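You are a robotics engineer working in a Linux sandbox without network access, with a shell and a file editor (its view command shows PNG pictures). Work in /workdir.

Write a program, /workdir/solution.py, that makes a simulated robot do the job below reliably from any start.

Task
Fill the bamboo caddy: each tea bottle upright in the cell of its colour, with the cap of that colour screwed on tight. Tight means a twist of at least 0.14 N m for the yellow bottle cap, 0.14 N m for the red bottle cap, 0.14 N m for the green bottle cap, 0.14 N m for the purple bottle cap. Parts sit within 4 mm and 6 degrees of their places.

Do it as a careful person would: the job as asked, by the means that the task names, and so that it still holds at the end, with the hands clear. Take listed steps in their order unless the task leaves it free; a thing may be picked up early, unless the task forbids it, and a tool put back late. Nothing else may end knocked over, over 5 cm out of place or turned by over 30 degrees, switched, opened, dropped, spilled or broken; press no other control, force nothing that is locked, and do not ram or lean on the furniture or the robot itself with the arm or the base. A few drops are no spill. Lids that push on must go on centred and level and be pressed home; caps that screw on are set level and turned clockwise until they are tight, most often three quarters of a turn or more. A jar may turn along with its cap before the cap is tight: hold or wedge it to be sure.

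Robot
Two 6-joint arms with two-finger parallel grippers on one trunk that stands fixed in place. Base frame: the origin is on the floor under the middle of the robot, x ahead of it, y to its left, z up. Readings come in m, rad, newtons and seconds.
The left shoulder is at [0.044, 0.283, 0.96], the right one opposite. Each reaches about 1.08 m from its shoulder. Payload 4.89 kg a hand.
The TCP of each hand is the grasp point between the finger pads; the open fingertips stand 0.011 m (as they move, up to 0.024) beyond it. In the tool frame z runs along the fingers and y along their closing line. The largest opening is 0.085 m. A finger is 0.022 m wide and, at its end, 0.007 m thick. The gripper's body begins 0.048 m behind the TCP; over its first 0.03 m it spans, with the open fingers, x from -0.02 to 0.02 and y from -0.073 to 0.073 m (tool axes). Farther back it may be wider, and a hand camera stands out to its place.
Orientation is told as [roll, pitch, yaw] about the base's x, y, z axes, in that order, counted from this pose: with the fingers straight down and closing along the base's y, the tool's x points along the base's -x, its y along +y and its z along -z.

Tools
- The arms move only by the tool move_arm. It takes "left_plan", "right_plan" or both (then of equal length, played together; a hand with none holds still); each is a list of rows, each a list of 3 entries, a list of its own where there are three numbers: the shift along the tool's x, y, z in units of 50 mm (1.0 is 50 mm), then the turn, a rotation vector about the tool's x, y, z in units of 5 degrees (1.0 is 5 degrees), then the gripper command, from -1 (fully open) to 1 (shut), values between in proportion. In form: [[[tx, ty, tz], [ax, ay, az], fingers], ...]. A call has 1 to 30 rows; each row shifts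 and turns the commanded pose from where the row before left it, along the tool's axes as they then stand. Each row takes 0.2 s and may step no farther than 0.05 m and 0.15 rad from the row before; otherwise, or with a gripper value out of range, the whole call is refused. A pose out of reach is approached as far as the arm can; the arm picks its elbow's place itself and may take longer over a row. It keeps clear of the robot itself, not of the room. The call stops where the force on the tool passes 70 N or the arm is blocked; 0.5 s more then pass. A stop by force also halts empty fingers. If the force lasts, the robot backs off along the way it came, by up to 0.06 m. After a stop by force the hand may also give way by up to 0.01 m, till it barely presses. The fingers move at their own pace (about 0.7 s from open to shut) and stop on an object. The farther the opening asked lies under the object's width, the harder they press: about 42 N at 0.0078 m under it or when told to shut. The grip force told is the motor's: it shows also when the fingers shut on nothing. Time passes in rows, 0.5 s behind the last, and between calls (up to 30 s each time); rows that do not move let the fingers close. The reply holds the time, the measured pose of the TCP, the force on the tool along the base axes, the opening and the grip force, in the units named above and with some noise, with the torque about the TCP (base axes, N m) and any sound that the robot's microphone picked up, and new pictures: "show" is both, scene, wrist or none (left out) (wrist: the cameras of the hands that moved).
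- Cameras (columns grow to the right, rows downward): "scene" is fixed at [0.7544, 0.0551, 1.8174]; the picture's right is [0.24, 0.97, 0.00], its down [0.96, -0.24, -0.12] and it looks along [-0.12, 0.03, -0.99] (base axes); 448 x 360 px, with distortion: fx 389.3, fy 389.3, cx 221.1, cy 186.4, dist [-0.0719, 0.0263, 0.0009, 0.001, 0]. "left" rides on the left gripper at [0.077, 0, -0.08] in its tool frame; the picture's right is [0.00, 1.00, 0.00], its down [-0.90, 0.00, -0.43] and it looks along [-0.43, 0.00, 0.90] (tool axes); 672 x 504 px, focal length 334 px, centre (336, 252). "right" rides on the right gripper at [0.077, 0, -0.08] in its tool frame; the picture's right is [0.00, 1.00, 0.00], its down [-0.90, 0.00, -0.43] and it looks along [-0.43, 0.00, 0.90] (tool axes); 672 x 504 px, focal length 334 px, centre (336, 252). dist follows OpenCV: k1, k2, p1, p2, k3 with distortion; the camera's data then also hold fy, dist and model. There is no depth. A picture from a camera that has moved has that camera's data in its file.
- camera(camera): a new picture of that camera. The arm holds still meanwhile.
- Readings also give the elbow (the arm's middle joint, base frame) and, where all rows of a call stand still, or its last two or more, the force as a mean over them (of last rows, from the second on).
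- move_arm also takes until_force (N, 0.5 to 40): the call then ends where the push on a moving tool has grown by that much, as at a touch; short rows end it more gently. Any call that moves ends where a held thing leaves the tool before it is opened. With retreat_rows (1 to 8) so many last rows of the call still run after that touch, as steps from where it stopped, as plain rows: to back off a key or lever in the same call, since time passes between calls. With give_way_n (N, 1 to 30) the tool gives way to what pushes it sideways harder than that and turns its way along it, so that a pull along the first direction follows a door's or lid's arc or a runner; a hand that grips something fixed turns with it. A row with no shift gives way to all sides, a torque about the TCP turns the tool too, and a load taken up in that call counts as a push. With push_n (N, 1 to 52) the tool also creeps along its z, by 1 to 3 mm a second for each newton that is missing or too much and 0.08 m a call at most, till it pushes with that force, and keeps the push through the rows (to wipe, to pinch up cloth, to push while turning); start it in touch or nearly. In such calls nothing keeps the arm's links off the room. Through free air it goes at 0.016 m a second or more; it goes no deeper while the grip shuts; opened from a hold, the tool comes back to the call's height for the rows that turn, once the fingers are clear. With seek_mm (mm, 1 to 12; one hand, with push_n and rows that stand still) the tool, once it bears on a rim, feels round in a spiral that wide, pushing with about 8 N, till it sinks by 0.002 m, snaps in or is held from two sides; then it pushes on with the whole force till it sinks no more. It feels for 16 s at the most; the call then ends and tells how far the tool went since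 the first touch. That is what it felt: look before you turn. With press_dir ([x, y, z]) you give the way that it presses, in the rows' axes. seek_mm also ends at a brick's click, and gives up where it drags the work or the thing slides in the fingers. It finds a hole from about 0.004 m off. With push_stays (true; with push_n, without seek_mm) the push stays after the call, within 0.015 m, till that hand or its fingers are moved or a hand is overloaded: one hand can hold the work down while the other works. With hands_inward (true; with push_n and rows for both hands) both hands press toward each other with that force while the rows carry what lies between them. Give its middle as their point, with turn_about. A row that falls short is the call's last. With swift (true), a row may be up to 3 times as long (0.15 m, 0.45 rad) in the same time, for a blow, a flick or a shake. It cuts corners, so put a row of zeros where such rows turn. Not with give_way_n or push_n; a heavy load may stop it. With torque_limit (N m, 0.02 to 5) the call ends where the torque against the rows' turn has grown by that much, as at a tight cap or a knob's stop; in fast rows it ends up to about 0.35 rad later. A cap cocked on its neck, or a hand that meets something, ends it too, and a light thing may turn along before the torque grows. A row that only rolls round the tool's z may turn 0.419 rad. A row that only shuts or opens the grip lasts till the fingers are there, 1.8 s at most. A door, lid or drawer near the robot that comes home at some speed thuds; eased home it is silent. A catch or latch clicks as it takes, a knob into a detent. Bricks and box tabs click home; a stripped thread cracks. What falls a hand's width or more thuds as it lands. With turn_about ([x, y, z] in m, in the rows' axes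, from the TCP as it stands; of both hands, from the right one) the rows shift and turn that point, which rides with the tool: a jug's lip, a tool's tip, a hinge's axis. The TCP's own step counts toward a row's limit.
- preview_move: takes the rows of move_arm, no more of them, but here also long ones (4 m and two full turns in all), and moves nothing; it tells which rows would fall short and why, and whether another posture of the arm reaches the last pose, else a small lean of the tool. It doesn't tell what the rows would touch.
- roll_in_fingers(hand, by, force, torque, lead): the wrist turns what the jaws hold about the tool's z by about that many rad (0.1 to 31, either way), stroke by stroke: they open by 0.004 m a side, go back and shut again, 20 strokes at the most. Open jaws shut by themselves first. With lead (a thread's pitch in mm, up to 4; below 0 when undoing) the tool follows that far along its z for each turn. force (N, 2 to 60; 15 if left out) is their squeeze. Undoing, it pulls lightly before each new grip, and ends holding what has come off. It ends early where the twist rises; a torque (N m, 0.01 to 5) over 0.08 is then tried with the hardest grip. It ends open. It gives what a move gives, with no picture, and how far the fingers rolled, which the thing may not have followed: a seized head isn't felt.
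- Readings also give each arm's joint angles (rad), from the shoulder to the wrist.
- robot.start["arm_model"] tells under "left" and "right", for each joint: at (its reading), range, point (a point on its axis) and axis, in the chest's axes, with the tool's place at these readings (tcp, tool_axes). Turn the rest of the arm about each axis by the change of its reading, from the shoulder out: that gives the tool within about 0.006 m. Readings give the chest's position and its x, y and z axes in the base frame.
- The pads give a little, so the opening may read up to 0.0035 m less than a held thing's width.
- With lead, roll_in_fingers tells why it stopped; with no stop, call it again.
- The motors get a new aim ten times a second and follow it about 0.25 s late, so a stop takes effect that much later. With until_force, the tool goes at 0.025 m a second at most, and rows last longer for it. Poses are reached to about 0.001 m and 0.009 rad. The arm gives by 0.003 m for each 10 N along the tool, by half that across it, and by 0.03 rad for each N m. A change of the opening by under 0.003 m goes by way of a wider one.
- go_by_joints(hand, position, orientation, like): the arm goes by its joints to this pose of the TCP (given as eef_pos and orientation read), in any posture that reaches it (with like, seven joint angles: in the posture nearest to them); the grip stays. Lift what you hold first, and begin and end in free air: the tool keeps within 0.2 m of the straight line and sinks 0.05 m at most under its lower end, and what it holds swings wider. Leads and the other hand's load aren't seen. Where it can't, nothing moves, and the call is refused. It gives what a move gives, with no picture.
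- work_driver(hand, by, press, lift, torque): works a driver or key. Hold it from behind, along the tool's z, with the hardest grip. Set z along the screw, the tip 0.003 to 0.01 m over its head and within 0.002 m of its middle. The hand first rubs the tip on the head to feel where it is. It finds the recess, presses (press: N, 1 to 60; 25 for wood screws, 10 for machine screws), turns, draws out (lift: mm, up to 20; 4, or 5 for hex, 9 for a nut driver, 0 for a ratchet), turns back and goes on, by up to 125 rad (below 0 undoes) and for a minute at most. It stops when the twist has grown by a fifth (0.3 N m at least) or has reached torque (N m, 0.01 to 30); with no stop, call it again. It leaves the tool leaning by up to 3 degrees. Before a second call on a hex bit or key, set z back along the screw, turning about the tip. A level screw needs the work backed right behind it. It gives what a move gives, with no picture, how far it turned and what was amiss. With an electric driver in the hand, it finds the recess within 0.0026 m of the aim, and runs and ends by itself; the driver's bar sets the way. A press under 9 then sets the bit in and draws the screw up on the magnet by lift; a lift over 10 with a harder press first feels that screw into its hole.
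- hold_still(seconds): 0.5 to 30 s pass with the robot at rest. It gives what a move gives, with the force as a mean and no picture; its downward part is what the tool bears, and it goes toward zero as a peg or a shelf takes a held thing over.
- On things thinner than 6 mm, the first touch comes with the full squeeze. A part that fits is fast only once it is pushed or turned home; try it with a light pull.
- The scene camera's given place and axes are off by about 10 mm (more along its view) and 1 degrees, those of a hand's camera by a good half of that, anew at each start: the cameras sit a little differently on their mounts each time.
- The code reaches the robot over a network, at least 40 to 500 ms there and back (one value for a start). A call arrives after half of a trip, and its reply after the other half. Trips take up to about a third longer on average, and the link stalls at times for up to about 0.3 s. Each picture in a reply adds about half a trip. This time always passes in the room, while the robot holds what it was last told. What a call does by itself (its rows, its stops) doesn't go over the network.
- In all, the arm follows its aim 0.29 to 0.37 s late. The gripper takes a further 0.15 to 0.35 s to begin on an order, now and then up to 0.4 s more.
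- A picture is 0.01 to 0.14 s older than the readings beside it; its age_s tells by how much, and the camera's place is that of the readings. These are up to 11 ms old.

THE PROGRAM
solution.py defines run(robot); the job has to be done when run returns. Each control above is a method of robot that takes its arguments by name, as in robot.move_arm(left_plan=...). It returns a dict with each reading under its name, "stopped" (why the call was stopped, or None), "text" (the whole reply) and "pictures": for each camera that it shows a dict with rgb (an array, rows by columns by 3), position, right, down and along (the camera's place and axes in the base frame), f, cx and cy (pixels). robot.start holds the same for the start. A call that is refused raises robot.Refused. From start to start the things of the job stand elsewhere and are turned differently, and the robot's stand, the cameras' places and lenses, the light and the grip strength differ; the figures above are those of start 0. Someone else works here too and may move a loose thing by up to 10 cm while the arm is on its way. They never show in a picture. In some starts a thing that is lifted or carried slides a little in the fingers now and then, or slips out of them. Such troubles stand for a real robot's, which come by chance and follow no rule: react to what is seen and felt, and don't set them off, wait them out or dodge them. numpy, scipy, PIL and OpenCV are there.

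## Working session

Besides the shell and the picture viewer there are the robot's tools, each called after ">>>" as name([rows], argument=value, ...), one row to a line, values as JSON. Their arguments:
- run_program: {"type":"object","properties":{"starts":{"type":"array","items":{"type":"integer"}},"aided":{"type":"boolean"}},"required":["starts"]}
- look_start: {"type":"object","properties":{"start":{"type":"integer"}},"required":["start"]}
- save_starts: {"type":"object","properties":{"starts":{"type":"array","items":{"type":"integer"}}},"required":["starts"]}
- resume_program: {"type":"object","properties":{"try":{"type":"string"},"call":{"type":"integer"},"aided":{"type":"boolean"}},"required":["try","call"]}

Start 0 reads:
clock: 0.0
left_eef_pos: [0.5105, 0.2316, 1.155]
left_orientation: [0.0, 0.0, 0.0]
left_contact_force: [0.0, 0.0, -0.7]
left_moment: [0.03, -0.01, 0.01]
left_width: 0.0851
left_gripper_force: 0.1
left_joint angles: [0.119, -0.052, 0.0, 1.592, 1.539, 1.571, 0.119]
left_elbow: [0.0386, 0.417, 1.3838]
right_eef_pos: [0.5418, -0.1429, 1.1551]
right_orientation: [0.0, 0.0, 0.0]
right_contact_force: [-0.2, 0.3, -0.3]
right_moment: [0.0, -0.01, 0.02]
right_width: 0.085
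right_gripper_force: 0.1
right_joint angles: [0.278, 0.113, 0.0, 1.421, 1.532, 1.571, 0.278]
right_elbow: [0.1004, -0.3988, 1.3832]
chest position: [-0.0, 0.0, 0.96]
chest axes: [[1.0, 0.0, 0.0], [0.0, 1.0, 0.0], [0.0, 0.0, 1.0]]
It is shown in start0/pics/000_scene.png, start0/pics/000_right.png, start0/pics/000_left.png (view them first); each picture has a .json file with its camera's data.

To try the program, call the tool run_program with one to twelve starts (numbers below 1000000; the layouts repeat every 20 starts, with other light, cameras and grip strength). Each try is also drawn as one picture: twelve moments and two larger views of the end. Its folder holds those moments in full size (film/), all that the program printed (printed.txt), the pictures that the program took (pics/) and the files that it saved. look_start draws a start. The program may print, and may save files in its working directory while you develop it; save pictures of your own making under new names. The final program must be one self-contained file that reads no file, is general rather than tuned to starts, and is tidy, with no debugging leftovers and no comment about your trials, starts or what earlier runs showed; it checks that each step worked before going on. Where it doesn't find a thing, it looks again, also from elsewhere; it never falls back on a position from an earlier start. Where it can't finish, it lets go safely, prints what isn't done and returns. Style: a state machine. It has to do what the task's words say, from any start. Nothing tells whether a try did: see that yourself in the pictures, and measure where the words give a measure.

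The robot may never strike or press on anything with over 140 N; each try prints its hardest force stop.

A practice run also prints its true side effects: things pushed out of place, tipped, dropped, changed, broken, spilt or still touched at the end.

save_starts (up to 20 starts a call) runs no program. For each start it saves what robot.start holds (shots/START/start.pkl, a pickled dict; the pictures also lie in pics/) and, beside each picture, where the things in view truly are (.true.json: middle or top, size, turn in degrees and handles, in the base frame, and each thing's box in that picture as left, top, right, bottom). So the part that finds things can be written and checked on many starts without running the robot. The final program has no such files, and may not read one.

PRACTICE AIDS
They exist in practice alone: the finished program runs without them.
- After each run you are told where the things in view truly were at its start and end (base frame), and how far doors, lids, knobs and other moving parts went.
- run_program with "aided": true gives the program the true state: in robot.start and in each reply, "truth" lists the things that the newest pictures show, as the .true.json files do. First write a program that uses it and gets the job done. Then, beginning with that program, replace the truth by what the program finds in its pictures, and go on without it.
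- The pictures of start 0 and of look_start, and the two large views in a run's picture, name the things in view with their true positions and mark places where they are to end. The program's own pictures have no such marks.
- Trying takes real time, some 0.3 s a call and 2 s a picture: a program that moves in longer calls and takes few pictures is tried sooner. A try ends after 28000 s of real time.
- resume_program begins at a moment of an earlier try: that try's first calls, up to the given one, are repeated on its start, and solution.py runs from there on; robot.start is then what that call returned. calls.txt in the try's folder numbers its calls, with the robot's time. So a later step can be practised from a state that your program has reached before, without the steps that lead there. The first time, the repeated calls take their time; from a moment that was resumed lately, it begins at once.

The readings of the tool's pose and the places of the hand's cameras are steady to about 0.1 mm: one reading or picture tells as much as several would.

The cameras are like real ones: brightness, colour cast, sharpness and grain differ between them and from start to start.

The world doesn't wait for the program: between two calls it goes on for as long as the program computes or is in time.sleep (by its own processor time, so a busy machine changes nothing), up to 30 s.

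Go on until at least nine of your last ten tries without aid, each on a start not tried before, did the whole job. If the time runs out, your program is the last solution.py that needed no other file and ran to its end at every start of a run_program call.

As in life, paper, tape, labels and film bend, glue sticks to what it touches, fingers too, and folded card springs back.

```bash
cd /workdir; ls -laR . | head -50; cat start0/pics/*.json; nproc; python3 -c "import cv2, scipy, numpy; print(cv2.__version__, scipy.__version__, numpy.__version__)"
```

```text
.:
total 16
drwxr-xr-x  4 agent agent 4096 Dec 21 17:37 .
drwxr-xr-x 22 root  root  4096 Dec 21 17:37 ..
drwxr-xr-x  2 agent agent 4096 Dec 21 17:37 pics
drwxr-xr-x  3 agent agent 4096 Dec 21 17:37 start0

./pics:
total 8
drwxr-xr-x 2 agent agent 4096 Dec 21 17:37 .
drwxr-xr-x 4 agent agent 4096 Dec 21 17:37 ..

./start0:
total 12
drwxr-xr-x 3 agent agent 4096 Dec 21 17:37 .
drwxr-xr-x 4 agent agent 4096 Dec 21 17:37 ..
drwxr-xr-x 2 agent agent 4096 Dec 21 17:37 pics

./start0/pics:
total 1036
drwxr-xr-x 2 agent agent   4096 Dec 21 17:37 .
drwxr-xr-x 3 agent agent   4096 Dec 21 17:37 ..
-rw-r--r-- 1 agent agent    197 Jan  1  1970 000_left.json
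-rw-r--r-- 1 agent agent 402603 Jan  1  1970 000_left.png
-rw-r--r-- 1 agent agent    194 Jan  1  1970 000_right.json
-rw-r--r-- 1 agent agent 404623 Jan  1  1970 000_right.png
-rw-r--r-- 1 agent agent    274 Jan  1  1970 000_scene.json
-rw-r--r-- 1 agent agent 228331 Jan  1  1970 000_scene.png
{"position": [0.4332, 0.2329, 1.2348], "right": [0.0008, 1.0, -0.0003], "down": [0.9029, -0.0006, 0.4297], "along": [0.4297, -0.0007, -0.9029], "f": 334.0, "cx": 336.0, "cy": 252.0, "age_s": 0.103}{"position": [0.4644, -0.1443, 1.2366], "right": [0.0011, 1.0, -0.0003], "down": [0.9029, -0.0009, 0.43], "along": [0.43, -0.0008, -0.9029], "f": 334.0, "cx": 336.0, "cy": 252.0, "age_s": 0.091}{"position": [0.7544, 0.0551, 1.8174], "right": [0.2444, 0.9697, 0.0], "down": [0.9625, -0.2426, -0.1213], "along": [-0.1176, 0.0296, -0.9926], "f": 389.3, "cx": 221.1, "cy": 186.4, "fy": 389.3, "dist": [-0.0719, 0.0263, 0.0009, 0.001, 0], "model": "radial", "age_s": 0.088}2
4.12.0 1.16.1 2.3.5
```

View /workdir/start0/pics/000_scene.png

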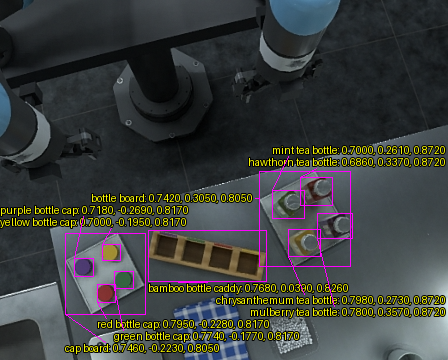

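View /workdir/start0/pics/000_right.png

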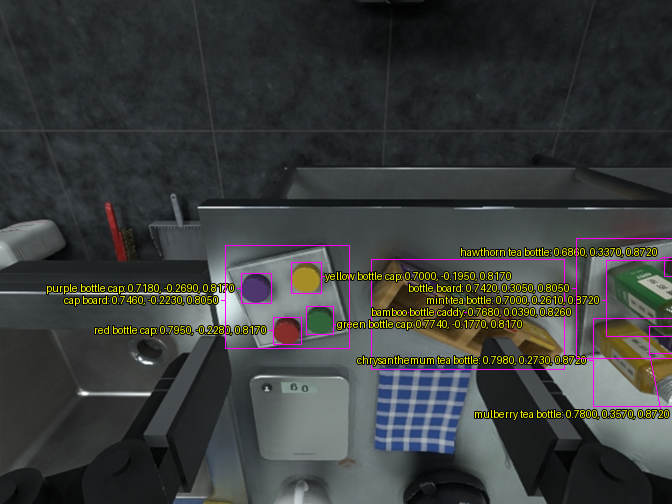

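View /workdir/start0/pics/000_left.png

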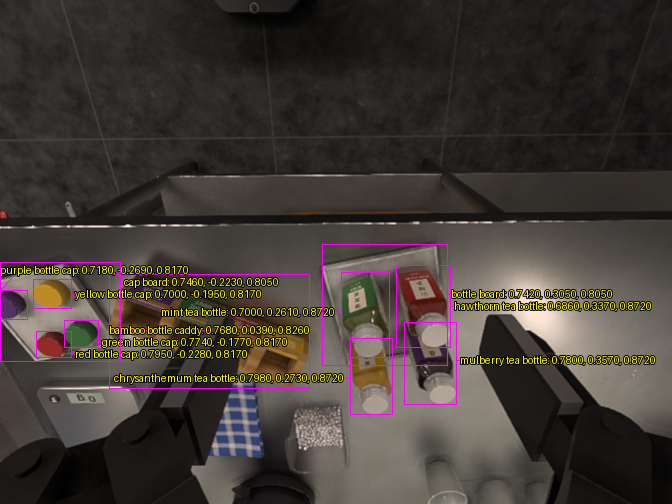

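>>> save_starts(starts=[0,1,2,3,4,5,6,7,8,9,10,11,12,13,14,15,16,17,18,19])

```text
shots/0: start.pkl, pics/000_scene.true.json, pics/000_right.true.json, pics/000_left.true.json
shots/1: start.pkl, pics/000_scene.true.json, pics/000_right.true.json, pics/000_left.true.json
shots/2: start.pkl, pics/000_scene.true.json, pics/000_right.true.json, pics/000_left.true.json
shots/3: start.pkl, pics/000_scene.true.json, pics/000_right.true.json, pics/000_left.true.json
shots/4: start.pkl, pics/000_scene.true.json, pics/000_right.true.json, pics/000_left.true.json
shots/5: start.pkl, pics/000_scene.true.json, pics/000_right.true.json, pics/000_left.true.json
shots/6: start.pkl, pics/000_scene.true.json, pics/000_right.true.json, pics/000_left.true.json
shots/7: start.pkl, pics/000_scene.true.json, pics/000_right.true.json, pics/000_left.true.json
shots/8: start.pkl, pics/000_scene.true.json, pics/000_right.true.json, pics/000_left.true.json
shots/9: start.pkl, pics/000_scene.true.json, pics/000_right.true.json, pics/000_left.true.json
shots/10: start.pkl, pics/000_scene.true.json, pics/000_right.true.json, pics/000_left.true.json
shots/11: start.pkl, pics/000_scene.true.json, pics/000_right.true.json, pics/000_left.true.json
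shots/12: start.pkl, pics/000_scene.true.json, pics/000_right.true.json, pics/000_left.true.json
shots/13: start.pkl, pics/000_scene.true.json, pics/000_right.true.json, pics/000_left.true.json
shots/14: start.pkl, pics/000_scene.true.json, pics/000_right.true.json, pics/000_left.true.json
shots/15: start.pkl, pics/000_scene.true.json, pics/000_right.true.json, pics/000_left.true.json
shots/16: start.pkl, pics/000_scene.true.json, pics/000_right.true.json, pics/000_left.true.json
shots/17: start.pkl, pics/000_scene.true.json, pics/000_right.true.json, pics/000_left.true.json
shots/18: start.pkl, pics/000_scene.true.json, pics/000_right.true.json, pics/000_left.true.json
shots/19: start.pkl, pics/000_scene.true.json, pics/000_right.true.json, pics/000_left.true.json
```

>>> look_start(start=1)

```text
clock: 0.0
left_eef_pos: [0.5815, 0.1988, 1.1508]
left_orientation: [0.0, 0.0, 0.0]
left_contact_force: [-0.6, 0.2, -0.6]
left_moment: [0.01, 0.03, -0.01]
left_width: 0.0852
left_gripper_force: 0.2
left_joint angles: [0.162, 0.138, 0.0, 1.401, 1.541, 1.571, 0.162]
left_elbow: [0.1165, 0.4, 1.3818]
right_eef_pos: [0.622, -0.3491, 1.1243]
right_orientation: [0.0, 0.0, 0.0]
right_contact_force: [-0.1, -0.3, 0.2]
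right_moment: [-0.03, 0.01, 0.0]
right_width: 0.0853
right_gripper_force: 0.1
right_joint angles: [-0.113, 0.138, 0.0, 1.47, 1.607, 1.571, -0.113]
right_elbow: [0.119, -0.4215, 1.3827]
chest position: [-0.0, 0.0003, 0.9601]
chest axes: [[1.0, 0.0, 0.0], [0.0, 1.0, 0.0], [0.0, 0.0, 1.0]]
pictures: runs/002_start1/pics/000_scene.png, runs/002_start1/pics/000_right.png, runs/002_start1/pics/000_left.png
```

```bash
cd /workdir; ls -R shots/0; cat shots/0/pics/000_scene.true.json; echo; python3 -c "
import pickle, pprint
s=pickle.load(open('shots/0/start.pkl','rb'))
for k,v in s.items():
    if k=='pictures':
        for c,p in v.items(): print(c,{a:(b if a!='rgb' else b.shape) for a,b in p.items()})
    else: print(k, repr(v))
"
```

```text
shots/0:
pics
start.pkl

shots/0/pics:
000_left.json
000_left.png
000_left.true.json
000_right.json
000_right.png
000_right.true.json
000_scene.json
000_scene.png
000_scene.true.json
{"time_s": 0.0, "things": [{"name": "bamboo bottle caddy", "centre": [0.768, 0.039, 0.826], "size": [0.28, 0.068, 0.052], "yaw": -116.0, "tilt": 0, "foot_top_z": [0.8, 0.852], "box": [148, 230, 266, 281]}, {"name": "chrysanthemum tea bottle", "centre": [0.798, 0.273, 0.872], "size": [0.048, 0.048, 0.128], "yaw": -74.0, "tilt": 0, "foot_top_z": [0.808, 0.936], "box": [288, 229, 320, 256]}, {"name": "hawthorn tea bottle", "centre": [0.686, 0.337, 0.872], "size": [0.048, 0.048, 0.128], "yaw": -82.0, "tilt": 0, "foot_top_z": [0.808, 0.936], "box": [300, 177, 332, 205]}, {"name": "mint tea bottle", "centre": [0.7, 0.261, 0.872], "size": [0.048, 0.048, 0.128], "yaw": 24.0, "tilt": 0, "foot_top_z": [0.808, 0.936], "box": [272, 190, 304, 218]}, {"name": "mulberry tea bottle", "centre": [0.78, 0.357, 0.872], "size": [0.048, 0.048, 0.128], "yaw": -82.0, "tilt": 0, "foot_top_z":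 [0.808, 0.936], "box": [317, 213, 352, 238]}, {"name": "yellow bottle cap", "centre": [0.7, -0.195, 0.817], "size": [0.041, 0.041, 0.018], "yaw": -76.0, "tilt": 0, "foot_top_z": [0.808, 0.825], "box": [102, 244, 120, 260]}, {"name": "red bottle cap", "centre": [0.795, -0.228, 0.817], "size": [0.041, 0.041, 0.018], "yaw": 102.0, "tilt": 0, "foot_top_z": [0.808, 0.825], "box": [97, 284, 115, 302]}, {"name": "green bottle cap", "centre": [0.774, -0.177, 0.817], "size": [0.041, 0.041, 0.018], "yaw": -76.0, "tilt": 0, "foot_top_z": [0.808, 0.825], "box": [114, 271, 133, 288]}, {"name": "purple bottle cap", "centre": [0.718, -0.269, 0.817], "size": [0.041, 0.041, 0.018], "yaw": -76.0, "tilt": 0, "foot_top_z": [0.808, 0.825], "box": [74, 258, 93, 276]}, {"name": "cap board", "centre": [0.746, -0.223, 0.805], "size": [0.15, 0.15, 0.011], "yaw": -76.0, "tilt": 0, "foot_top_z": [0.8, 0.811], "box": [65, 233, 145, 314]}, {"name": "bottle board", "centre": [0.742, 0.305, 0.805], "size": [0.166, 0.19, 0.011], "yaw": -78.0, "tilt": 0, "foot_top_z": [0.8, 0.811], "box": [259, 171, 350, 266]}]}
stopped None
text 'clock: 0.0\nleft_eef_pos: [0.5105, 0.2316, 1.155]\nleft_orientation: [0.0, 0.0, 0.0]\nleft_contact_force: [0.0, 0.0, -0.7]\nleft_moment: [0.03, -0.01, 0.01]\nleft_width: 0.0851\nleft_gripper_force: 0.1\nleft_joint angles: [0.119, -0.052, 0.0, 1.592, 1.539, 1.571, 0.119]\nleft_elbow: [0.0386, 0.417, 1.3838]\nright_eef_pos: [0.5418, -0.1429, 1.1551]\nright_orientation: [0.0, 0.0, 0.0]\nright_contact_force: [-0.2, 0.3, -0.3]\nright_moment: [0.0, -0.01, 0.02]\nright_width: 0.085\nright_gripper_force: 0.1\nright_joint angles: [0.278, 0.113, 0.0, 1.421, 1.532, 1.571, 0.278]\nright_elbow: [0.1004, -0.3988, 1.3832]\nchest position: [-0.0, 0.0, 0.96]\nchest axes: [[1.0, 0.0, 0.0], [0.0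, 1.0, 0.0], [0.0, 0.0, 1.0]]'
clock 0.0
left_eef_pos [0.5105, 0.2316, 1.155]
left_orientation [0.0, 0.0, 0.0]
left_contact_force [0.0, 0.0, -0.7]
left_moment [0.03, -0.01, 0.01]
left_width 0.0851
left_gripper_force 0.1
left_joint angles [0.119, -0.052, 0.0, 1.592, 1.539, 1.571, 0.119]
left_elbow [0.0386, 0.417, 1.3838]
right_eef_pos [0.5418, -0.1429, 1.1551]
right_orientation [0.0, 0.0, 0.0]
right_contact_force [-0.2, 0.3, -0.3]
right_moment [0.0, -0.01, 0.02]
right_width 0.085
right_gripper_force 0.1
right_joint angles [0.278, 0.113, 0.0, 1.421, 1.532, 1.571, 0.278]
right_elbow [0.1004, -0.3988, 1.3832]
chest position [-0.0, 0.0, 0.96]
chest axes [[1.0, 0.0, 0.0], [0.0, 1.0, 0.0], [0.0, 0.0, 1.0]]
scene {'position': array([0.7544, 0.0551, 1.8174]), 'right': array([0.2444, 0.9697, 0.    ]), 'down': array([ 0.9625, -0.2426, -0.1213]), 'along': array([-0.1176,  0.0296, -0.9926]), 'f': 389.3, 'cx': 221.1, 'cy': 186.4, 'fy': 389.3, 'dist': array([-0.0719,  0.0263,  0.0009,  0.001 ,  0.    ]), 'model': 'radial', 'age_s': 0.088, 'rgb': (360, 448, 3)}
right {'position': array([ 0.4644, -0.1443,  1.2366]), 'right': array([ 1.1e-03,  1.0e+00, -3.0e-04]), 'down': array([ 9.029e-01, -9.000e-04,  4.300e-01]), 'along': array([ 4.300e-01, -8.000e-04, -9.029e-01]), 'f': 334.0, 'cx': 336.0, 'cy': 252.0, 'age_s': 0.091, 'rgb': (504, 672, 3)}
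left {'position': array([0.4332, 0.2329, 1.2348]), 'right': array([ 8.e-04,  1.e+00, -3.e-04]), 'down': array([ 9.029e-01, -6.000e-04,  4.297e-01]), 'along': array([ 4.297e-01, -7.000e-04, -9.029e-01]), 'f': 334.0, 'cx': 336.0, 'cy': 252.0, 'age_s': 0.103, 'rgb': (504, 672, 3)}
arm_model {'left': {'at': [0.11798, -0.05236, 0.0, 1.59139, 1.53886, 1.57062, 0.11798], 'range': [[-2.96706, 2.96706], [-1.65806, 1.95477], [0.0, 0.0], [0.03491, 2.86234], [-1.15192, 4.76475], [-2.96706, 2.96706], [-3.05433, 3.05433]], 'point': [[0.06, 0.42, 0.0], [0.0437, 0.283, 0.0], [0.0437, 0.283, 0.0], [0.0371, 0.4157, 0.4244], [0.4261, 0.3695, 0.4369], [0.4112, 0.2434, 0.4369], [0.5105, 0.2316, 0.3369]], 'axis': [[0.0, 0.0, -1.0], [0.1178, 0.993, 0.0], [0.0, 0.0, 0.0], [0.1178, 0.993, 0.0], [-0.1178, -0.993, 0.0], [0.993, -0.1178, -0.0001], [0.0001, 0.0001, 1.0]], 'slides': [False, False, False, False, False, False, False], 'tcp': [0.5105, 0.2316, 0.1948], 'tool_axes': [[-1.0, 0.0, 0.0001], [0.0, 1.0, -0.0001], [-0.0001, -0.0001, -1.0]]}, 'right': {'at': [0.27821, 0.11275, 0.0, 1.42017, 1.53292, 1.5708, 0.27821], 'range': [[-2.96706, 2.96706], [-1.65806, 1.95477], [0.0, 0.0], [0.03491, 2.86234], [-1.15192, 4.76475], [-2.96706, 2.96706], [-3.05433, 3.05433]], 'point': [[0.06, -0.42, 0.0], [0.0221, -0.2873, 0.0], [0.0221, -0.2873, 0.0], [0.1041, -0.4001, 0.4223], [0.4807, -0.2926, 0.4372], [0.4459, -0.1705, 0.4372], [0.542, -0.143, 0.3372]], 'axis': [[0.0, 0.0, 1.0], [-0.2746, 0.9616, 0.0], [0.0, 0.0, 0.0], [-0.2746, 0.9616, 0.0], [0.2746, -0.9616, 0.0], [-0.9616, -0.2746, 0.0], [0.0, 0.0, -1.0]], 'slides': [False, False, False, False, False, False, False], 'tcp': [0.542, -0.143, 0.1951], 'tool_axes': [[-1.0, 0.0, 0.0], [0.0, 1.0, 0.0], [0.0, 0.0, -1.0]]}}
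```

View /workdir/runs/002_start1/pics/000_scene.png

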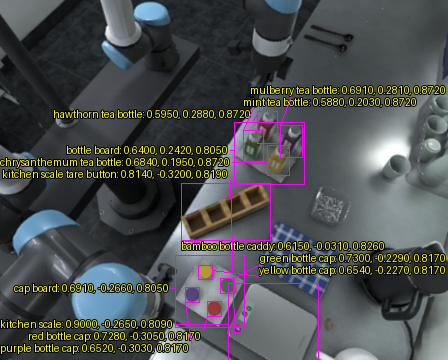

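```bash
cd /workdir; mkdir -p dev; cat > dev/sheet.py <<'E'
import pickle, json, numpy as np, cv2
from PIL import Image
ims=[]
for i in range(20):
    s=pickle.load(open(f'shots/{i}/start.pkl','rb'))
    p=s['pictures']['scene']
    im=p['rgb'].copy()
    cv2.putText(im,str(i),(5,20),0,0.7,(255,255,0),2)
    ims.append(cv2.resize(im,(448,360)))
    print(i, p['rgb'].shape, p['position'].round(2), p['along'].round(2), p['f'], s['left_eef_pos'], s['right_eef_pos'], s['chest position'])
    th={}
    for c in ('scene','left','right'):
        for t in json.load(open(f'shots/{i}/pics/000_{c}.true.json'))['things']: th[t['name']]=t
    for n,t in th.items(): print('    ',n,t.get('centre'),t.get('size'),t.get('yaw'),t.get('foot_top_z'), {k:v for k,v in t.items() if k not in('name','centre','size','yaw','tilt','foot_top_z','box')})
Image.fromarray(np.vstack([np.hstack(ims[r*4:r*4+4]) for r in range(3)])).save('dev/sheet0.png')
Image.fromarray(np.vstack([np.hstack(ims[r*4:r*4+4]) for r in range(3,5)])).save('dev/sheet1.png')
E
python3 dev/sheet.py
```

```text
0 (360, 448, 3) [0.75 0.06 1.82] [-0.12  0.03 -0.99] 389.3 [0.5105, 0.2316, 1.155] [0.5418, -0.1429, 1.1551] [-0.0, 0.0, 0.96]
     bamboo bottle caddy [0.768, 0.039, 0.826] [0.28, 0.068, 0.052] -116.0 [0.8, 0.852] {}
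     chrysanthemum tea bottle [0.798, 0.273, 0.872] [0.048, 0.048, 0.128] -74.0 [0.808, 0.936] {}
     hawthorn tea bottle [0.686, 0.337, 0.872] [0.048, 0.048, 0.128] -82.0 [0.808, 0.936] {}
     mint tea bottle [0.7, 0.261, 0.872] [0.048, 0.048, 0.128] 24.0 [0.808, 0.936] {}
     mulberry tea bottle [0.78, 0.357, 0.872] [0.048, 0.048, 0.128] -82.0 [0.808, 0.936] {}
     yellow bottle cap [0.7, -0.195, 0.817] [0.041, 0.041, 0.018] -76.0 [0.808, 0.825] {}
     red bottle cap [0.795, -0.228, 0.817] [0.041, 0.041, 0.018] 102.0 [0.808, 0.825] {}
     green bottle cap [0.774, -0.177, 0.817] [0.041, 0.041, 0.018] -76.0 [0.808, 0.825] {}
     purple bottle cap [0.718, -0.269, 0.817] [0.041, 0.041, 0.018] -76.0 [0.808, 0.825] {}
     cap board [0.746, -0.223, 0.805] [0.15, 0.15, 0.011] -76.0 [0.8, 0.811] {}
     bottle board [0.742, 0.305, 0.805] [0.166, 0.19, 0.011] -78.0 [0.8, 0.811] {}
1 (360, 448, 3) [ 0.74 -0.3   1.77] [-0.19  0.33 -0.92] 309.9 [0.5815, 0.1988, 1.1508] [0.622, -0.3491, 1.1243] [-0.0, 0.0003, 0.9601]
     bamboo bottle caddy [0.615, -0.031, 0.826] [0.28, 0.068, 0.052] -126.0 [0.8, 0.852] {}
     chrysanthemum tea bottle [0.684, 0.195, 0.872] [0.048, 0.048, 0.128] -90.0 [0.808, 0.936] {}
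     hawthorn tea bottle [0.595, 0.288, 0.872] [0.048, 0.048, 0.128] -98.0 [0.808, 0.936] {}
     mint tea bottle [0.588, 0.203, 0.872] [0.048, 0.048, 0.128] -90.0 [0.808, 0.936] {}
     mulberry tea bottle [0.691, 0.281, 0.872] [0.048, 0.048, 0.128] -98.0 [0.808, 0.936] {}
     yellow bottle cap [0.654, -0.227, 0.817] [0.041, 0.041, 0.018] -91.0 [0.808, 0.825] {}
     red bottle cap [0.728, -0.305, 0.817] [0.041, 0.041, 0.018] -91.0 [0.808, 0.825] {}
     green bottle cap [0.73, -0.229, 0.817] [0.041, 0.041, 0.018] -91.0 [0.808, 0.825] {}
     purple bottle cap [0.652, -0.303, 0.817] [0.041, 0.041, 0.018] -91.0 [0.808, 0.825] {}
     cap board [0.691, -0.266, 0.805] [0.15, 0.15, 0.011] -91.0 [0.8, 0.811] {}
     bottle board [0.64, 0.242, 0.805] [0.166, 0.19, 0.011] -94.0 [0.8, 0.811] {}
     kitchen scale tare button [0.814, -0.32, 0.819] None None None {'handles': [[0.814, -0.32, 0.821]], 'moves': 'slides', 'axis': [0.0, 0.0, -1.0], 'now': -0.0, 'shut_open': [0.0, 0.002]}
     kitchen scale [0.9, -0.265, 0.809] [0.17, 0.22, 0.018] -90.0 [0.8, 0.818] {}
2 (360, 448, 3) [ 0.61 -0.19  1.81] [ 0.08  0.33 -0.94] 311.3 [0.5394, 0.3655, 1.1247] [0.5385, -0.1556, 1.1275] [-0.0001, -0.0, 0.96]
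     bamboo bottle caddy [0.825, 0.063, 0.826] [0.28, 0.068, 0.052] -89.0 [0.8, 0.852] {}
     chrysanthemum tea bottle [0.815, 0.345, 0.872] [0.048, 0.048, 0.128] 119.0 [0.808, 0.936] {}
     hawthorn tea bottle [0.711, 0.381, 0.872] [0.048, 0.048, 0.128] -70.0 [0.808, 0.936] {}
     mint tea bottle [0.716, 0.31, 0.872] [0.048, 0.048, 0.128] -72.0 [0.808, 0.936] {}
     mulberry tea bottle [0.799, 0.418, 0.872] [0.048, 0.048, 0.128] -80.0 [0.808, 0.936] {}
     yellow bottle cap [0.714, -0.14, 0.818] [0.041, 0.041, 0.018] 130.0 [0.807, 0.83] {}
     red bottle cap [0.819, -0.21, 0.817] [0.041, 0.041, 0.018] -134.0 [0.808, 0.825] {}
     green bottle cap [0.783, -0.138, 0.817] [0.041, 0.041, 0.018] -18.0 [0.808, 0.825] {}
     purple bottle cap [0.732, -0.216, 0.817] [0.041, 0.041, 0.018] -89.0 [0.808, 0.825] {}
     bottle board [0.763, 0.364, 0.805] [0.166, 0.19, 0.011] -76.0 [0.8, 0.811] {}
     cap board [0.769, -0.177, 0.805] [0.15, 0.15, 0.011] -89.0 [0.8, 0.811] {}
3 (360, 448, 3) [ 0.71 -0.07  1.8 ] [-0.12  0.14 -0.98] 350.2 [0.4814, 0.2873, 1.1279] [0.5883, -0.247, 1.1267] [0.0002, 0.0, 0.96]
     bamboo bottle caddy [0.729, 0.025, 0.826] [0.28, 0.068, 0.052] -88.0 [0.8, 0.852] {}
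     chrysanthemum tea bottle [0.773, 0.26, 0.872] [0.048, 0.048, 0.128] -82.0 [0.808, 0.936] {}
     hawthorn tea bottle [0.661, 0.342, 0.872] [0.048, 0.048, 0.128] -172.0 [0.808, 0.936] {}
     mint tea bottle [0.683, 0.245, 0.873] [0.048, 0.048, 0.128] -139.0 [0.808, 0.939] {}
     mulberry tea bottle [0.767, 0.345, 0.872] [0.048, 0.048, 0.128] -90.0 [0.808, 0.936] {}
     yellow bottle cap [0.62, -0.167, 0.819] [0.041, 0.041, 0.018] -72.0 [0.808, 0.83] {}
     red bottle cap [0.697, -0.257, 0.817] [0.041, 0.041, 0.018] -87.0 [0.808, 0.825] {}
     green bottle cap [0.693, -0.182, 0.817] [0.041, 0.041, 0.018] -87.0 [0.808, 0.825] {}
     purple bottle cap [0.621, -0.261, 0.817] [0.041, 0.041, 0.018] -87.0 [0.808, 0.825] {}
     cap board [0.657, -0.221, 0.805] [0.15, 0.15, 0.011] -87.0 [0.8, 0.811] {}
     bottle board [0.722, 0.299, 0.805] [0.166, 0.19, 0.011] -86.0 [0.8, 0.811] {}
     kitchen scale tare button [0.864, -0.27, 0.819] None None None {'handles': [[0.864, -0.27, 0.821]], 'moves': 'slides', 'axis': [0.0, 0.0, -1.0], 'now': -0.0, 'shut_open': [0.0, 0.002]}
4 (360, 448, 3) [ 0.68 -0.19  1.79] [-0.03  0.33 -0.94] 322.3 [0.5925, 0.3376, 1.1249] [0.543, -0.1388, 1.1156] [0.0, 0.0001, 0.96]
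     bamboo bottle caddy [0.747, 0.037, 0.826] [0.28, 0.068, 0.052] -133.0 [0.8, 0.852] {}
     chrysanthemum tea bottle [0.835, 0.327, 0.872] [0.048, 0.048, 0.128] -78.0 [0.808, 0.936] {}
     hawthorn tea bottle [0.747, 0.403, 0.872] [0.048, 0.048, 0.128] -105.0 [0.808, 0.936] {}
     mint tea bottle [0.766, 0.323, 0.872] [0.048, 0.048, 0.128] 7.0 [0.808, 0.936] {}
     mulberry tea bottle [0.824, 0.412, 0.872] [0.048, 0.048, 0.128] -86.0 [0.808, 0.936] {}
     yellow bottle cap [0.741, -0.152, 0.817] [0.041, 0.041, 0.018] -90.0 [0.808, 0.825] {}
     red bottle cap [0.817, -0.228, 0.817] [0.041, 0.041, 0.018] -90.0 [0.808, 0.825] {}
     green bottle cap [0.834, -0.165, 0.818] [0.041, 0.041, 0.018] 77.0 [0.808, 0.829] {}
     purple bottle cap [0.741, -0.228, 0.817] [0.041, 0.041, 0.018] -90.0 [0.808, 0.825] {}
     bottle board [0.782, 0.363, 0.805] [0.166, 0.19, 0.011] -82.0 [0.8, 0.811] {}
     cap board [0.779, -0.19, 0.805] [0.15, 0.15, 0.011] -90.0 [0.8, 0.811] {}
5 (360, 448, 3) [0.83 0.2  1.81] [-0.2  -0.15 -0.97] 338.8 [0.5827, 0.2825, 1.15] [0.5224, -0.2043, 1.1547] [-0.0002, 0.0, 0.96]
     bamboo bottle caddy [0.744, 0.076, 0.826] [0.28, 0.068, 0.052] -48.0 [0.8, 0.852] {}
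     chrysanthemum tea bottle [0.789, 0.292, 0.874] [0.048, 0.048, 0.128] -12.0 [0.808, 0.939] {}
     hawthorn tea bottle [0.708, 0.412, 0.872] [0.048, 0.048, 0.128] -105.0 [0.808, 0.936] {}
     mint tea bottle [0.691, 0.328, 0.872] [0.048, 0.048, 0.128] -97.0 [0.808, 0.936] {}
     mulberry tea bottle [0.802, 0.393, 0.872] [0.048, 0.048, 0.128] -105.0 [0.808, 0.936] {}
     yellow bottle cap [0.701, -0.12, 0.818] [0.041, 0.041, 0.018] 151.0 [0.807, 0.829] {}
     red bottle cap [0.759, -0.207, 0.817] [0.041, 0.041, 0.018] -44.0 [0.808, 0.825] {}
     green bottle cap [0.766, -0.134, 0.817] [0.041, 0.041, 0.018] -89.0 [0.808, 0.825] {}
     purple bottle cap [0.692, -0.212, 0.817] [0.041, 0.041, 0.018] -89.0 [0.808, 0.825] {}
     bottle board [0.746, 0.36, 0.805] [0.166, 0.19, 0.011] -101.0 [0.8, 0.811] {}
     cap board [0.729, -0.173, 0.805] [0.15, 0.15, 0.011] -89.0 [0.8, 0.811] {}
6 (360, 448, 3) [0.71 0.23 1.94] [-0.04  0.   -1.  ] 318.3 [0.3618, 0.6477, 1.0709] [0.5479, -0.1181, 1.1342] [0.0, 0.0001, 0.9602]
     bamboo bottle caddy [0.772, 0.065, 0.826] [0.28, 0.068, 0.052] -72.0 [0.8, 0.852] {}
     chrysanthemum tea bottle [0.835, 0.303, 0.872] [0.048, 0.048, 0.128] 14.0 [0.808, 0.936] {}
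     hawthorn tea bottle [0.752, 0.361, 0.872] [0.048, 0.048, 0.128] -81.0 [0.808, 0.936] {}
     mint tea bottle [0.772, 0.277, 0.872] [0.048, 0.048, 0.128] -73.0 [0.808, 0.936] {}
     mulberry tea bottle [0.821, 0.384, 0.873] [0.048, 0.048, 0.128] -31.0 [0.808, 0.939] {}
     yellow bottle cap [0.674, -0.137, 0.817] [0.041, 0.041, 0.018] -87.0 [0.808, 0.825] {}
     red bottle cap [0.77, -0.223, 0.819] [0.041, 0.041, 0.018] 90.0 [0.807, 0.832] {}
     green bottle cap [0.75, -0.133, 0.817] [0.041, 0.041, 0.018] -87.0 [0.808, 0.825] {}
     purple bottle cap [0.688, -0.194, 0.817] [0.041, 0.041, 0.018] 82.0 [0.808, 0.825] {}
     cap board [0.714, -0.173, 0.805] [0.15, 0.15, 0.011] -87.0 [0.8, 0.811] {}
7 (360, 448, 3) [ 0.59 -0.06  1.86] [-0.01  0.09 -1.  ] 306.4 [0.5477, 0.3215, 1.1566] [0.5183, -0.2137, 1.1432] [0.0001, 0.0001, 0.9601]
     bamboo bottle caddy [0.688, 0.006, 0.826] [0.28, 0.068, 0.052] -98.0 [0.8, 0.852] {}
     chrysanthemum tea bottle [0.722, 0.278, 0.872] [0.048, 0.048, 0.128] -148.0 [0.808, 0.936] {}
     hawthorn tea bottle [0.593, 0.328, 0.872] [0.048, 0.048, 0.128] -76.0 [0.808, 0.936] {}
     mint tea bottle [0.619, 0.246, 0.872] [0.048, 0.048, 0.128] -68.0 [0.808, 0.936] {}
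     mulberry tea bottle [0.684, 0.357, 0.872] [0.048, 0.048, 0.128] -76.0 [0.808, 0.936] {}
     yellow bottle cap [0.647, -0.178, 0.819] [0.041, 0.041, 0.018] -3.0 [0.807, 0.831] {}
     red bottle cap [0.727, -0.278, 0.817] [0.041, 0.041, 0.018] -95.0 [0.808, 0.825] {}
     green bottle cap [0.734, -0.202, 0.817] [0.041, 0.041, 0.018] -95.0 [0.808, 0.825] {}
     purple bottle cap [0.666, -0.244, 0.817] [0.041, 0.041, 0.018] 88.0 [0.808, 0.825] {}
     bottle board [0.652, 0.302, 0.805] [0.166, 0.19, 0.011] -72.0 [0.8, 0.811] {}
     cap board [0.693, -0.237, 0.805] [0.15, 0.15, 0.011] -95.0 [0.8, 0.811] {}
     kitchen scale tare button [0.814, -0.27, 0.819] None None None {'handles': [[0.814, -0.27, 0.821]], 'moves': 'slides', 'axis': [0.0, 0.0, -1.0], 'now': -0.0, 'shut_open': [0.0, 0.002]}
8 (360, 448, 3) [0.82 0.04 1.81] [-0.19  0.07 -0.98] 359.4 [0.5191, 0.2113, 1.1608] [0.5343, -0.1691, 1.1528] [-0.0001, 0.0001, 0.9599]
     bamboo bottle caddy [0.801, 0.057, 0.826] [0.28, 0.068, 0.052] -99.0 [0.8, 0.852] {}
     chrysanthemum tea bottle [0.822, 0.284, 0.872] [0.048, 0.048, 0.128] -105.0 [0.808, 0.936] {}
     hawthorn tea bottle [0.758, 0.364, 0.873] [0.048, 0.048, 0.128] 150.0 [0.808, 0.939] {}
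     mint tea bottle [0.73, 0.27, 0.872] [0.048, 0.048, 0.128] -86.0 [0.808, 0.936] {}
     mulberry tea bottle [0.832, 0.368, 0.873] [0.048, 0.048, 0.128] 89.0 [0.808, 0.939] {}
     yellow bottle cap [0.686, -0.156, 0.817] [0.041, 0.041, 0.018] -142.0 [0.808, 0.825] {}
     red bottle cap [0.783, -0.229, 0.818] [0.041, 0.041, 0.018] 108.0 [0.807, 0.829] {}
     green bottle cap [0.77, -0.15, 0.817] [0.041, 0.041, 0.018] -93.0 [0.808, 0.825] {}
     purple bottle cap [0.69, -0.223, 0.817] [0.041, 0.041, 0.018] -93.0 [0.808, 0.825] {}
     cap board [0.73, -0.187, 0.805] [0.15, 0.15, 0.011] -93.0 [0.8, 0.811] {}
9 (360, 448, 3) [0.72 0.11 1.83] [-0.09 -0.01 -1.  ] 379.4 [0.6426, 0.4067, 1.1004] [0.5264, -0.1926, 1.1056] [-0.0001, 0.0001, 0.96]
     bamboo bottle caddy [0.766, 0.088, 0.826] [0.28, 0.068, 0.052] -84.0 [0.8, 0.852] {}
     chrysanthemum tea bottle [0.843, 0.331, 0.872] [0.048, 0.048, 0.128] -75.0 [0.808, 0.936] {}
     hawthorn tea bottle [0.712, 0.378, 0.874] [0.048, 0.048, 0.128] -82.0 [0.808, 0.94] {}
     mint tea bottle [0.749, 0.312, 0.872] [0.048, 0.048, 0.128] -75.0 [0.808, 0.936] {}
     mulberry tea bottle [0.788, 0.4, 0.872] [0.048, 0.048, 0.128] 158.0 [0.808, 0.936] {}
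     yellow bottle cap [0.722, -0.129, 0.817] [0.041, 0.041, 0.018] -98.0 [0.808, 0.825] {}
     red bottle cap [0.787, -0.214, 0.817] [0.041, 0.041, 0.018] -98.0 [0.808, 0.825] {}
     green bottle cap [0.797, -0.139, 0.817] [0.041, 0.041, 0.018] -98.0 [0.808, 0.825] {}
     purple bottle cap [0.724, -0.197, 0.817] [0.041, 0.041, 0.018] -134.0 [0.808, 0.825] {}
     bottle board [0.788, 0.363, 0.805] [0.166, 0.19, 0.011] -79.0 [0.8, 0.811] {}
     cap board [0.754, -0.172, 0.805] [0.15, 0.15, 0.011] -98.0 [0.8, 0.811] {}
10 (360, 448, 3) [ 0.88 -0.03  1.79] [-0.24  0.04 -0.97] 391.1 [0.5183, 0.2136, 1.0851] [0.5255, -0.1955, 1.1492] [-0.0, -0.0001, 0.96]
     bamboo bottle caddy [0.843, -0.047, 0.826] [0.28, 0.068, 0.052] -89.0 [0.8, 0.852] {}
     chrysanthemum tea bottle [0.875, 0.184, 0.874] [0.048, 0.048, 0.128] -172.0 [0.808, 0.94] {}
     hawthorn tea bottle [0.772, 0.287, 0.872] [0.048, 0.048, 0.128] -102.0 [0.808, 0.936] {}
     mint tea bottle [0.795, 0.197, 0.872] [0.048, 0.048, 0.128] 30.0 [0.808, 0.936] {}
     mulberry tea bottle [0.885, 0.252, 0.873] [0.048, 0.048, 0.128] -9.0 [0.808, 0.939] {}
     yellow bottle cap [0.714, -0.243, 0.817] [0.041, 0.041, 0.018] -90.0 [0.808, 0.825] {}
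     red bottle cap [0.79, -0.319, 0.817] [0.041, 0.041, 0.018] -90.0 [0.808, 0.825] {}
     green bottle cap [0.79, -0.243, 0.817] [0.041, 0.041, 0.018] -90.0 [0.808, 0.825] {}
     purple bottle cap [0.714, -0.319, 0.817] [0.041, 0.041, 0.018] -90.0 [0.808, 0.825] {}
     bottle board [0.813, 0.238, 0.805] [0.166, 0.19, 0.011] -98.0 [0.8, 0.811] {}
     cap board [0.752, -0.281, 0.805] [0.15, 0.15, 0.011] -90.0 [0.8, 0.811] {}
11 (360, 448, 3) [ 0.64 -0.26  1.78] [-0.02  0.37 -0.93] 337.2 [0.5588, 0.3029, 1.0618] [0.5154, -0.2201, 1.1473] [-0.0001, 0.0001, 0.9601]
     bamboo bottle caddy [0.719, 0.042, 0.826] [0.28, 0.068, 0.052] -96.0 [0.8, 0.852] {}
     chrysanthemum tea bottle [0.753, 0.278, 0.872] [0.048, 0.048, 0.128] -83.0 [0.808, 0.936] {}
     hawthorn tea bottle [0.653, 0.359, 0.872] [0.048, 0.048, 0.128] -91.0 [0.808, 0.936] {}
     mint tea bottle [0.677, 0.285, 0.872] [0.048, 0.048, 0.128] -82.0 [0.808, 0.936] {}
     mulberry tea bottle [0.749, 0.364, 0.872] [0.048, 0.048, 0.128] -91.0 [0.808, 0.936] {}
     yellow bottle cap [0.707, -0.165, 0.817] [0.041, 0.041, 0.018] -89.0 [0.808, 0.825] {}
     red bottle cap [0.785, -0.239, 0.817] [0.041, 0.041, 0.018] -89.0 [0.808, 0.825] {}
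     green bottle cap [0.789, -0.172, 0.817] [0.041, 0.041, 0.018] 129.0 [0.808, 0.825] {}
     purple bottle cap [0.709, -0.241, 0.817] [0.041, 0.041, 0.018] -89.0 [0.808, 0.825] {}
     bottle board [0.703, 0.319, 0.805] [0.166, 0.19, 0.011] -87.0 [0.8, 0.811] {}
     cap board [0.746, -0.202, 0.805] [0.15, 0.15, 0.011] -89.0 [0.8, 0.811] {}
12 (360, 448, 3) [0.72 0.14 1.83] [-0.07 -0.05 -1.  ] 362.1 [0.5118, 0.2283, 1.1287] [0.6406, -0.2449, 1.0941] [0.0, -0.0, 0.96]
     bamboo bottle caddy [0.783, 0.071, 0.826] [0.28, 0.068, 0.052] -77.0 [0.8, 0.852] {}
     chrysanthemum tea bottle [0.785, 0.299, 0.872] [0.048, 0.048, 0.128] -78.0 [0.808, 0.936] {}
     hawthorn tea bottle [0.734, 0.402, 0.872] [0.048, 0.048, 0.128] -107.0 [0.808, 0.936] {}
     mint tea bottle [0.714, 0.319, 0.872] [0.048, 0.048, 0.128] -99.0 [0.808, 0.936] {}
     mulberry tea bottle [0.802, 0.368, 0.872] [0.048, 0.048, 0.128] -9.0 [0.808, 0.936] {}
     yellow bottle cap [0.72, -0.138, 0.817] [0.041, 0.041, 0.018] -52.0 [0.808, 0.825] {}
     red bottle cap [0.79, -0.218, 0.817] [0.041, 0.041, 0.018] -30.0 [0.808, 0.825] {}
     green bottle cap [0.792, -0.142, 0.817] [0.041, 0.041, 0.018] -84.0 [0.808, 0.825] {}
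     purple bottle cap [0.724, -0.225, 0.817] [0.041, 0.041, 0.018] -84.0 [0.808, 0.825] {}
     cap board [0.758, -0.184, 0.805] [0.15, 0.15, 0.011] -84.0 [0.8, 0.811] {}
     kitchen scale tare button [0.914, -0.22, 0.819] None None None {'handles': [[0.914, -0.22, 0.821]], 'moves': 'slides', 'axis': [0.0, 0.0, -1.0], 'now': -0.0, 'shut_open': [0.0, 0.002]}
     bottle board [0.77, 0.35, 0.805] [0.166, 0.19, 0.011] -103.0 [0.8, 0.811] {}
13 (360, 448, 3) [ 0.65 -0.33  1.75] [ 0.04  0.39 -0.92] 307.2 [0.5166, 0.2176, 1.1196] [0.5186, -0.2123, 1.0846] [-0.0001, 0.0001, 0.9599]
     bamboo bottle caddy [0.801, -0.026, 0.826] [0.28, 0.068, 0.052] -94.0 [0.8, 0.852] {}
     chrysanthemum tea bottle [0.816, 0.211, 0.872] [0.048, 0.048, 0.128] -122.0 [0.808, 0.936] {}
     hawthorn tea bottle [0.774, 0.31, 0.872] [0.048, 0.048, 0.128] -11.0 [0.808, 0.936] {}
     mint tea bottle [0.721, 0.244, 0.872] [0.048, 0.048, 0.128] -117.0 [0.808, 0.936] {}
     mulberry tea bottle [0.848, 0.268, 0.872] [0.048, 0.048, 0.128] -125.0 [0.808, 0.936] {}
     yellow bottle cap [0.704, -0.243, 0.817] [0.041, 0.041, 0.018] -81.0 [0.808, 0.825] {}
     red bottle cap [0.791, -0.306, 0.817] [0.041, 0.041, 0.018] -81.0 [0.808, 0.825] {}
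     green bottle cap [0.779, -0.231, 0.817] [0.041, 0.041, 0.018] -81.0 [0.808, 0.825] {}
     purple bottle cap [0.706, -0.333, 0.819] [0.041, 0.041, 0.018] 23.0 [0.807, 0.83] {}
     cap board [0.747, -0.274, 0.805] [0.15, 0.15, 0.011] -81.0 [0.8, 0.811] {}
     bottle board [0.785, 0.256, 0.805] [0.166, 0.19, 0.011] -121.0 [0.8, 0.811] {}
14 (360, 448, 3) [ 0.7  -0.38  1.77] [-0.1   0.34 -0.94] 326.5 [0.5478, 0.1183, 1.1376] [0.6715, -0.4317, 1.0828] [0.0, 0.0001, 0.96]
     bamboo bottle caddy [0.767, -0.096, 0.826] [0.28, 0.068, 0.052] -95.0 [0.8, 0.852] {}
     chrysanthemum tea bottle [0.76, 0.165, 0.872] [0.048, 0.048, 0.128] -70.0 [0.808, 0.936] {}
     hawthorn tea bottle [0.644, 0.221, 0.872] [0.048, 0.048, 0.128] -78.0 [0.808, 0.936] {}
     mint tea bottle [0.668, 0.139, 0.872] [0.048, 0.048, 0.128] -70.0 [0.808, 0.936] {}
     mulberry tea bottle [0.736, 0.248, 0.872] [0.048, 0.048, 0.128] -78.0 [0.808, 0.936] {}
     yellow bottle cap [0.672, -0.307, 0.817] [0.041, 0.041, 0.018] -86.0 [0.808, 0.825] {}
     red bottle cap [0.754, -0.377, 0.817] [0.041, 0.041, 0.018] -86.0 [0.808, 0.825] {}
     green bottle cap [0.748, -0.301, 0.817] [0.041, 0.041, 0.018] -86.0 [0.808, 0.825] {}
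     purple bottle cap [0.692, -0.391, 0.817] [0.041, 0.041, 0.018] -26.0 [0.808, 0.825] {}
     cap board [0.713, -0.342, 0.805] [0.15, 0.15, 0.011] -86.0 [0.8, 0.811] {}
     kitchen scale tare button [0.864, -0.37, 0.819] None None None {'handles': [[0.864, -0.37, 0.821]], 'moves': 'slides', 'axis': [0.0, 0.0, -1.0], 'now': -0.0, 'shut_open': [0.0, 0.002]}
     bottle board [0.702, 0.193, 0.805] [0.166, 0.19, 0.011] -74.0 [0.8, 0.811] {}
     kitchen scale [0.95, -0.315, 0.809] [0.17, 0.22, 0.018] -90.0 [0.8, 0.818] {}
15 (360, 448, 3) [ 0.64 -0.26  1.77] [-0.04  0.35 -0.93] 325.6 [0.5887, 0.2716, 1.1487] [0.6377, -0.3138, 1.0669] [0.0, 0.0003, 0.9599]
     bamboo bottle caddy [0.688, 0.014, 0.826] [0.28, 0.068, 0.052] 65.0 [0.8, 0.852] {}
     chrysanthemum tea bottle [0.784, 0.27, 0.872] [0.048, 0.048, 0.128] -74.0 [0.808, 0.936] {}
     hawthorn tea bottle [0.672, 0.333, 0.872] [0.048, 0.048, 0.128] -82.0 [0.808, 0.936] {}
     mint tea bottle [0.675, 0.261, 0.872] [0.048, 0.048, 0.128] 87.0 [0.808, 0.936] {}
     mulberry tea bottle [0.778, 0.346, 0.872] [0.048, 0.048, 0.128] 111.0 [0.808, 0.936] {}
     yellow bottle cap [0.668, -0.192, 0.817] [0.041, 0.041, 0.018] -86.0 [0.808, 0.825] {}
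     red bottle cap [0.749, -0.262, 0.817] [0.041, 0.041, 0.018] -86.0 [0.808, 0.825] {}
     green bottle cap [0.733, -0.189, 0.817] [0.041, 0.041, 0.018] -113.0 [0.808, 0.825] {}
     purple bottle cap [0.673, -0.267, 0.817] [0.041, 0.041, 0.018] -86.0 [0.808, 0.825] {}
     cap board [0.708, -0.227, 0.805] [0.15, 0.15, 0.011] -86.0 [0.8, 0.811] {}
     kitchen scale tare button [0.864, -0.27, 0.819] None None None {'handles': [[0.864, -0.27, 0.821]], 'moves': 'slides', 'axis': [0.0, 0.0, -1.0], 'now': -0.0, 'shut_open': [0.0, 0.002]}
     bottle board [0.728, 0.302, 0.805] [0.166, 0.19, 0.011] -78.0 [0.8, 0.811] {}
     kitchen scale [0.95, -0.215, 0.809] [0.17, 0.22, 0.018] -90.0 [0.8, 0.818] {}
16 (360, 448, 3) [0.83 0.03 1.77] [-0.31  0.18 -0.93] 383.8 [0.5395, 0.3938, 1.0679] [0.5421, -0.1425, 1.118] [-0.0001, 0.0001, 0.96]
     bamboo bottle caddy [0.709, 0.105, 0.826] [0.28, 0.068, 0.052] -85.0 [0.8, 0.852] {}
     chrysanthemum tea bottle [0.718, 0.328, 0.872] [0.048, 0.048, 0.128] -86.0 [0.808, 0.936] {}
     hawthorn tea bottle [0.6, 0.407, 0.874] [0.048, 0.048, 0.128] -102.0 [0.808, 0.94] {}
     mint tea bottle [0.603, 0.322, 0.874] [0.048, 0.048, 0.128] 133.0 [0.808, 0.94] {}
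     mulberry tea bottle [0.734, 0.423, 0.873] [0.048, 0.048, 0.128] 171.0 [0.808, 0.939] {}
     yellow bottle cap [0.576, -0.099, 0.817] [0.041, 0.041, 0.018] -94.0 [0.808, 0.825] {}
     red bottle cap [0.647, -0.18, 0.817] [0.041, 0.041, 0.018] -94.0 [0.808, 0.825] {}
     green bottle cap [0.667, -0.09, 0.819] [0.041, 0.041, 0.018] -5.0 [0.807, 0.831] {}
     purple bottle cap [0.57, -0.157, 0.817] [0.041, 0.041, 0.018] 67.0 [0.808, 0.825] {}
     bottle board [0.67, 0.371, 0.805] [0.166, 0.19, 0.011] -90.0 [0.8, 0.811] {}
     cap board [0.611, -0.139, 0.805] [0.15, 0.15, 0.011] -94.0 [0.8, 0.811] {}
     kitchen scale tare button [0.814, -0.17, 0.819] None None None {'handles': [[0.814, -0.17, 0.821]], 'moves': 'slides', 'axis': [0.0, 0.0, -1.0], 'now': -0.0, 'shut_open': [0.0, 0.002]}
     rock sugar tub [0.9, 0.29, 0.835] [0.107, 0.107, 0.07] -87.0 [0.8, 0.87] {}
17 (360, 448, 3) [0.69 0.33 1.92] [-0.13 -0.13 -0.98] 348.4 [0.3896, 0.6295, 1.0613] [0.5402, -0.1501, 1.1395] [-0.0, -0.0001, 0.96]
     bamboo bottle caddy [0.702, 0.014, 0.826] [0.28, 0.068, 0.052] -87.0 [0.8, 0.852] {}
     chrysanthemum tea bottle [0.791, 0.261, 0.872] [0.048, 0.048, 0.128] -90.0 [0.808, 0.936] {}
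     hawthorn tea bottle [0.694, 0.349, 0.872] [0.048, 0.048, 0.128] -89.0 [0.808, 0.936] {}
     mint tea bottle [0.679, 0.26, 0.873] [0.048, 0.048, 0.128] 72.0 [0.808, 0.939] {}
     mulberry tea bottle [0.775, 0.35, 0.872] [0.048, 0.048, 0.128] 157.0 [0.808, 0.936] {}
     yellow bottle cap [0.644, -0.201, 0.817] [0.041, 0.041, 0.018] -101.0 [0.808, 0.825] {}
     red bottle cap [0.723, -0.266, 0.817] [0.041, 0.041, 0.018] -95.0 [0.808, 0.825] {}
     green bottle cap [0.703, -0.207, 0.817] [0.041, 0.041, 0.018] -101.0 [0.808, 0.825] {}
     purple bottle cap [0.647, -0.259, 0.817] [0.041, 0.041, 0.018] -95.0 [0.808, 0.825] {}
     cap board [0.688, -0.225, 0.805] [0.15, 0.15, 0.011] -95.0 [0.8, 0.811] {}
18 (360, 448, 3) [0.55 0.31 1.79] [-0.13 -0.2  -0.97] 306.4 [0.5344, 0.2962, 1.0585] [0.6194, -0.1988, 1.1181] [-0.0001, -0.0, 0.96]
     bamboo bottle caddy [0.616, 0.096, 0.826] [0.28, 0.068, 0.052] -67.0 [0.8, 0.852] {}
     chrysanthemum tea bottle [0.672, 0.321, 0.874] [0.048, 0.048, 0.128] 36.0 [0.808, 0.94] {}
     hawthorn tea bottle [0.555, 0.404, 0.874] [0.048, 0.048, 0.128] -97.0 [0.808, 0.94] {}
     mint tea bottle [0.593, 0.299, 0.874] [0.048, 0.048, 0.128] 98.0 [0.808, 0.939] {}
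     mulberry tea bottle [0.648, 0.391, 0.872] [0.048, 0.048, 0.128] -32.0 [0.808, 0.936] {}
     yellow bottle cap [0.535, -0.13, 0.819] [0.041, 0.041, 0.018] 0.0 [0.808, 0.829] {}
     red bottle cap [0.611, -0.226, 0.817] [0.041, 0.041, 0.018] -89.0 [0.808, 0.825] {}
     green bottle cap [0.609, -0.15, 0.817] [0.041, 0.041, 0.018] -89.0 [0.808, 0.825] {}
     purple bottle cap [0.548, -0.242, 0.818] [0.041, 0.041, 0.018] -108.0 [0.808, 0.829] {}
     bottle board [0.605, 0.361, 0.805] [0.166, 0.19, 0.011] -74.0 [0.8, 0.811] {}
     cap board [0.572, -0.189, 0.805] [0.15, 0.15, 0.011] -89.0 [0.8, 0.811] {}
     kitchen scale tare button [0.764, -0.22, 0.819] None None None {'handles': [[0.764, -0.22, 0.821]], 'moves': 'slides', 'axis': [0.0, 0.0, -1.0], 'now': -0.0, 'shut_open': [0.0, 0.002]}
     kitchen scale [0.85, -0.165, 0.809] [0.17, 0.22, 0.018] -90.0 [0.8, 0.818] {}
     rock sugar tub [0.85, 0.24, 0.835] [0.107, 0.107, 0.07] -87.0 [0.8, 0.87] {}
19 (360, 448, 3) [0.6  0.11 1.84] [ 0.19 -0.03 -0.98] 405.6 [0.5695, 0.3313, 1.0792] [0.5446, -0.1324, 1.0937] [-0.0002, -0.0001, 0.9602]
     bamboo bottle caddy [0.832, 0.086, 0.826] [0.28, 0.068, 0.052] -88.0 [0.8, 0.852] {}
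     chrysanthemum tea bottle [0.807, 0.283, 0.873] [0.048, 0.048, 0.128] -150.0 [0.808, 0.939] {}
     hawthorn tea bottle [0.743, 0.385, 0.872] [0.048, 0.048, 0.128] -100.0 [0.808, 0.936] {}
     mint tea bottle [0.72, 0.291, 0.873] [0.048, 0.048, 0.128] 57.0 [0.808, 0.939] {}
     mulberry tea bottle [0.822, 0.355, 0.872] [0.048, 0.048, 0.128] 93.0 [0.808, 0.936] {}
     yellow bottle cap [0.785, -0.128, 0.817] [0.041, 0.041, 0.018] -81.0 [0.808, 0.825] {}
     red bottle cap [0.866, -0.207, 0.818] [0.041, 0.041, 0.018] -56.0 [0.807, 0.829] {}
     green bottle cap [0.87, -0.099, 0.819] [0.041, 0.041, 0.018] 116.0 [0.807, 0.831] {}
     purple bottle cap [0.797, -0.203, 0.817] [0.041, 0.041, 0.018] -81.0 [0.808, 0.825] {}
     bottle board [0.786, 0.337, 0.805] [0.166, 0.19, 0.011] -96.0 [0.8, 0.811] {}
     cap board [0.828, -0.159, 0.805] [0.15, 0.15, 0.011] -81.0 [0.8, 0.811] {}
```

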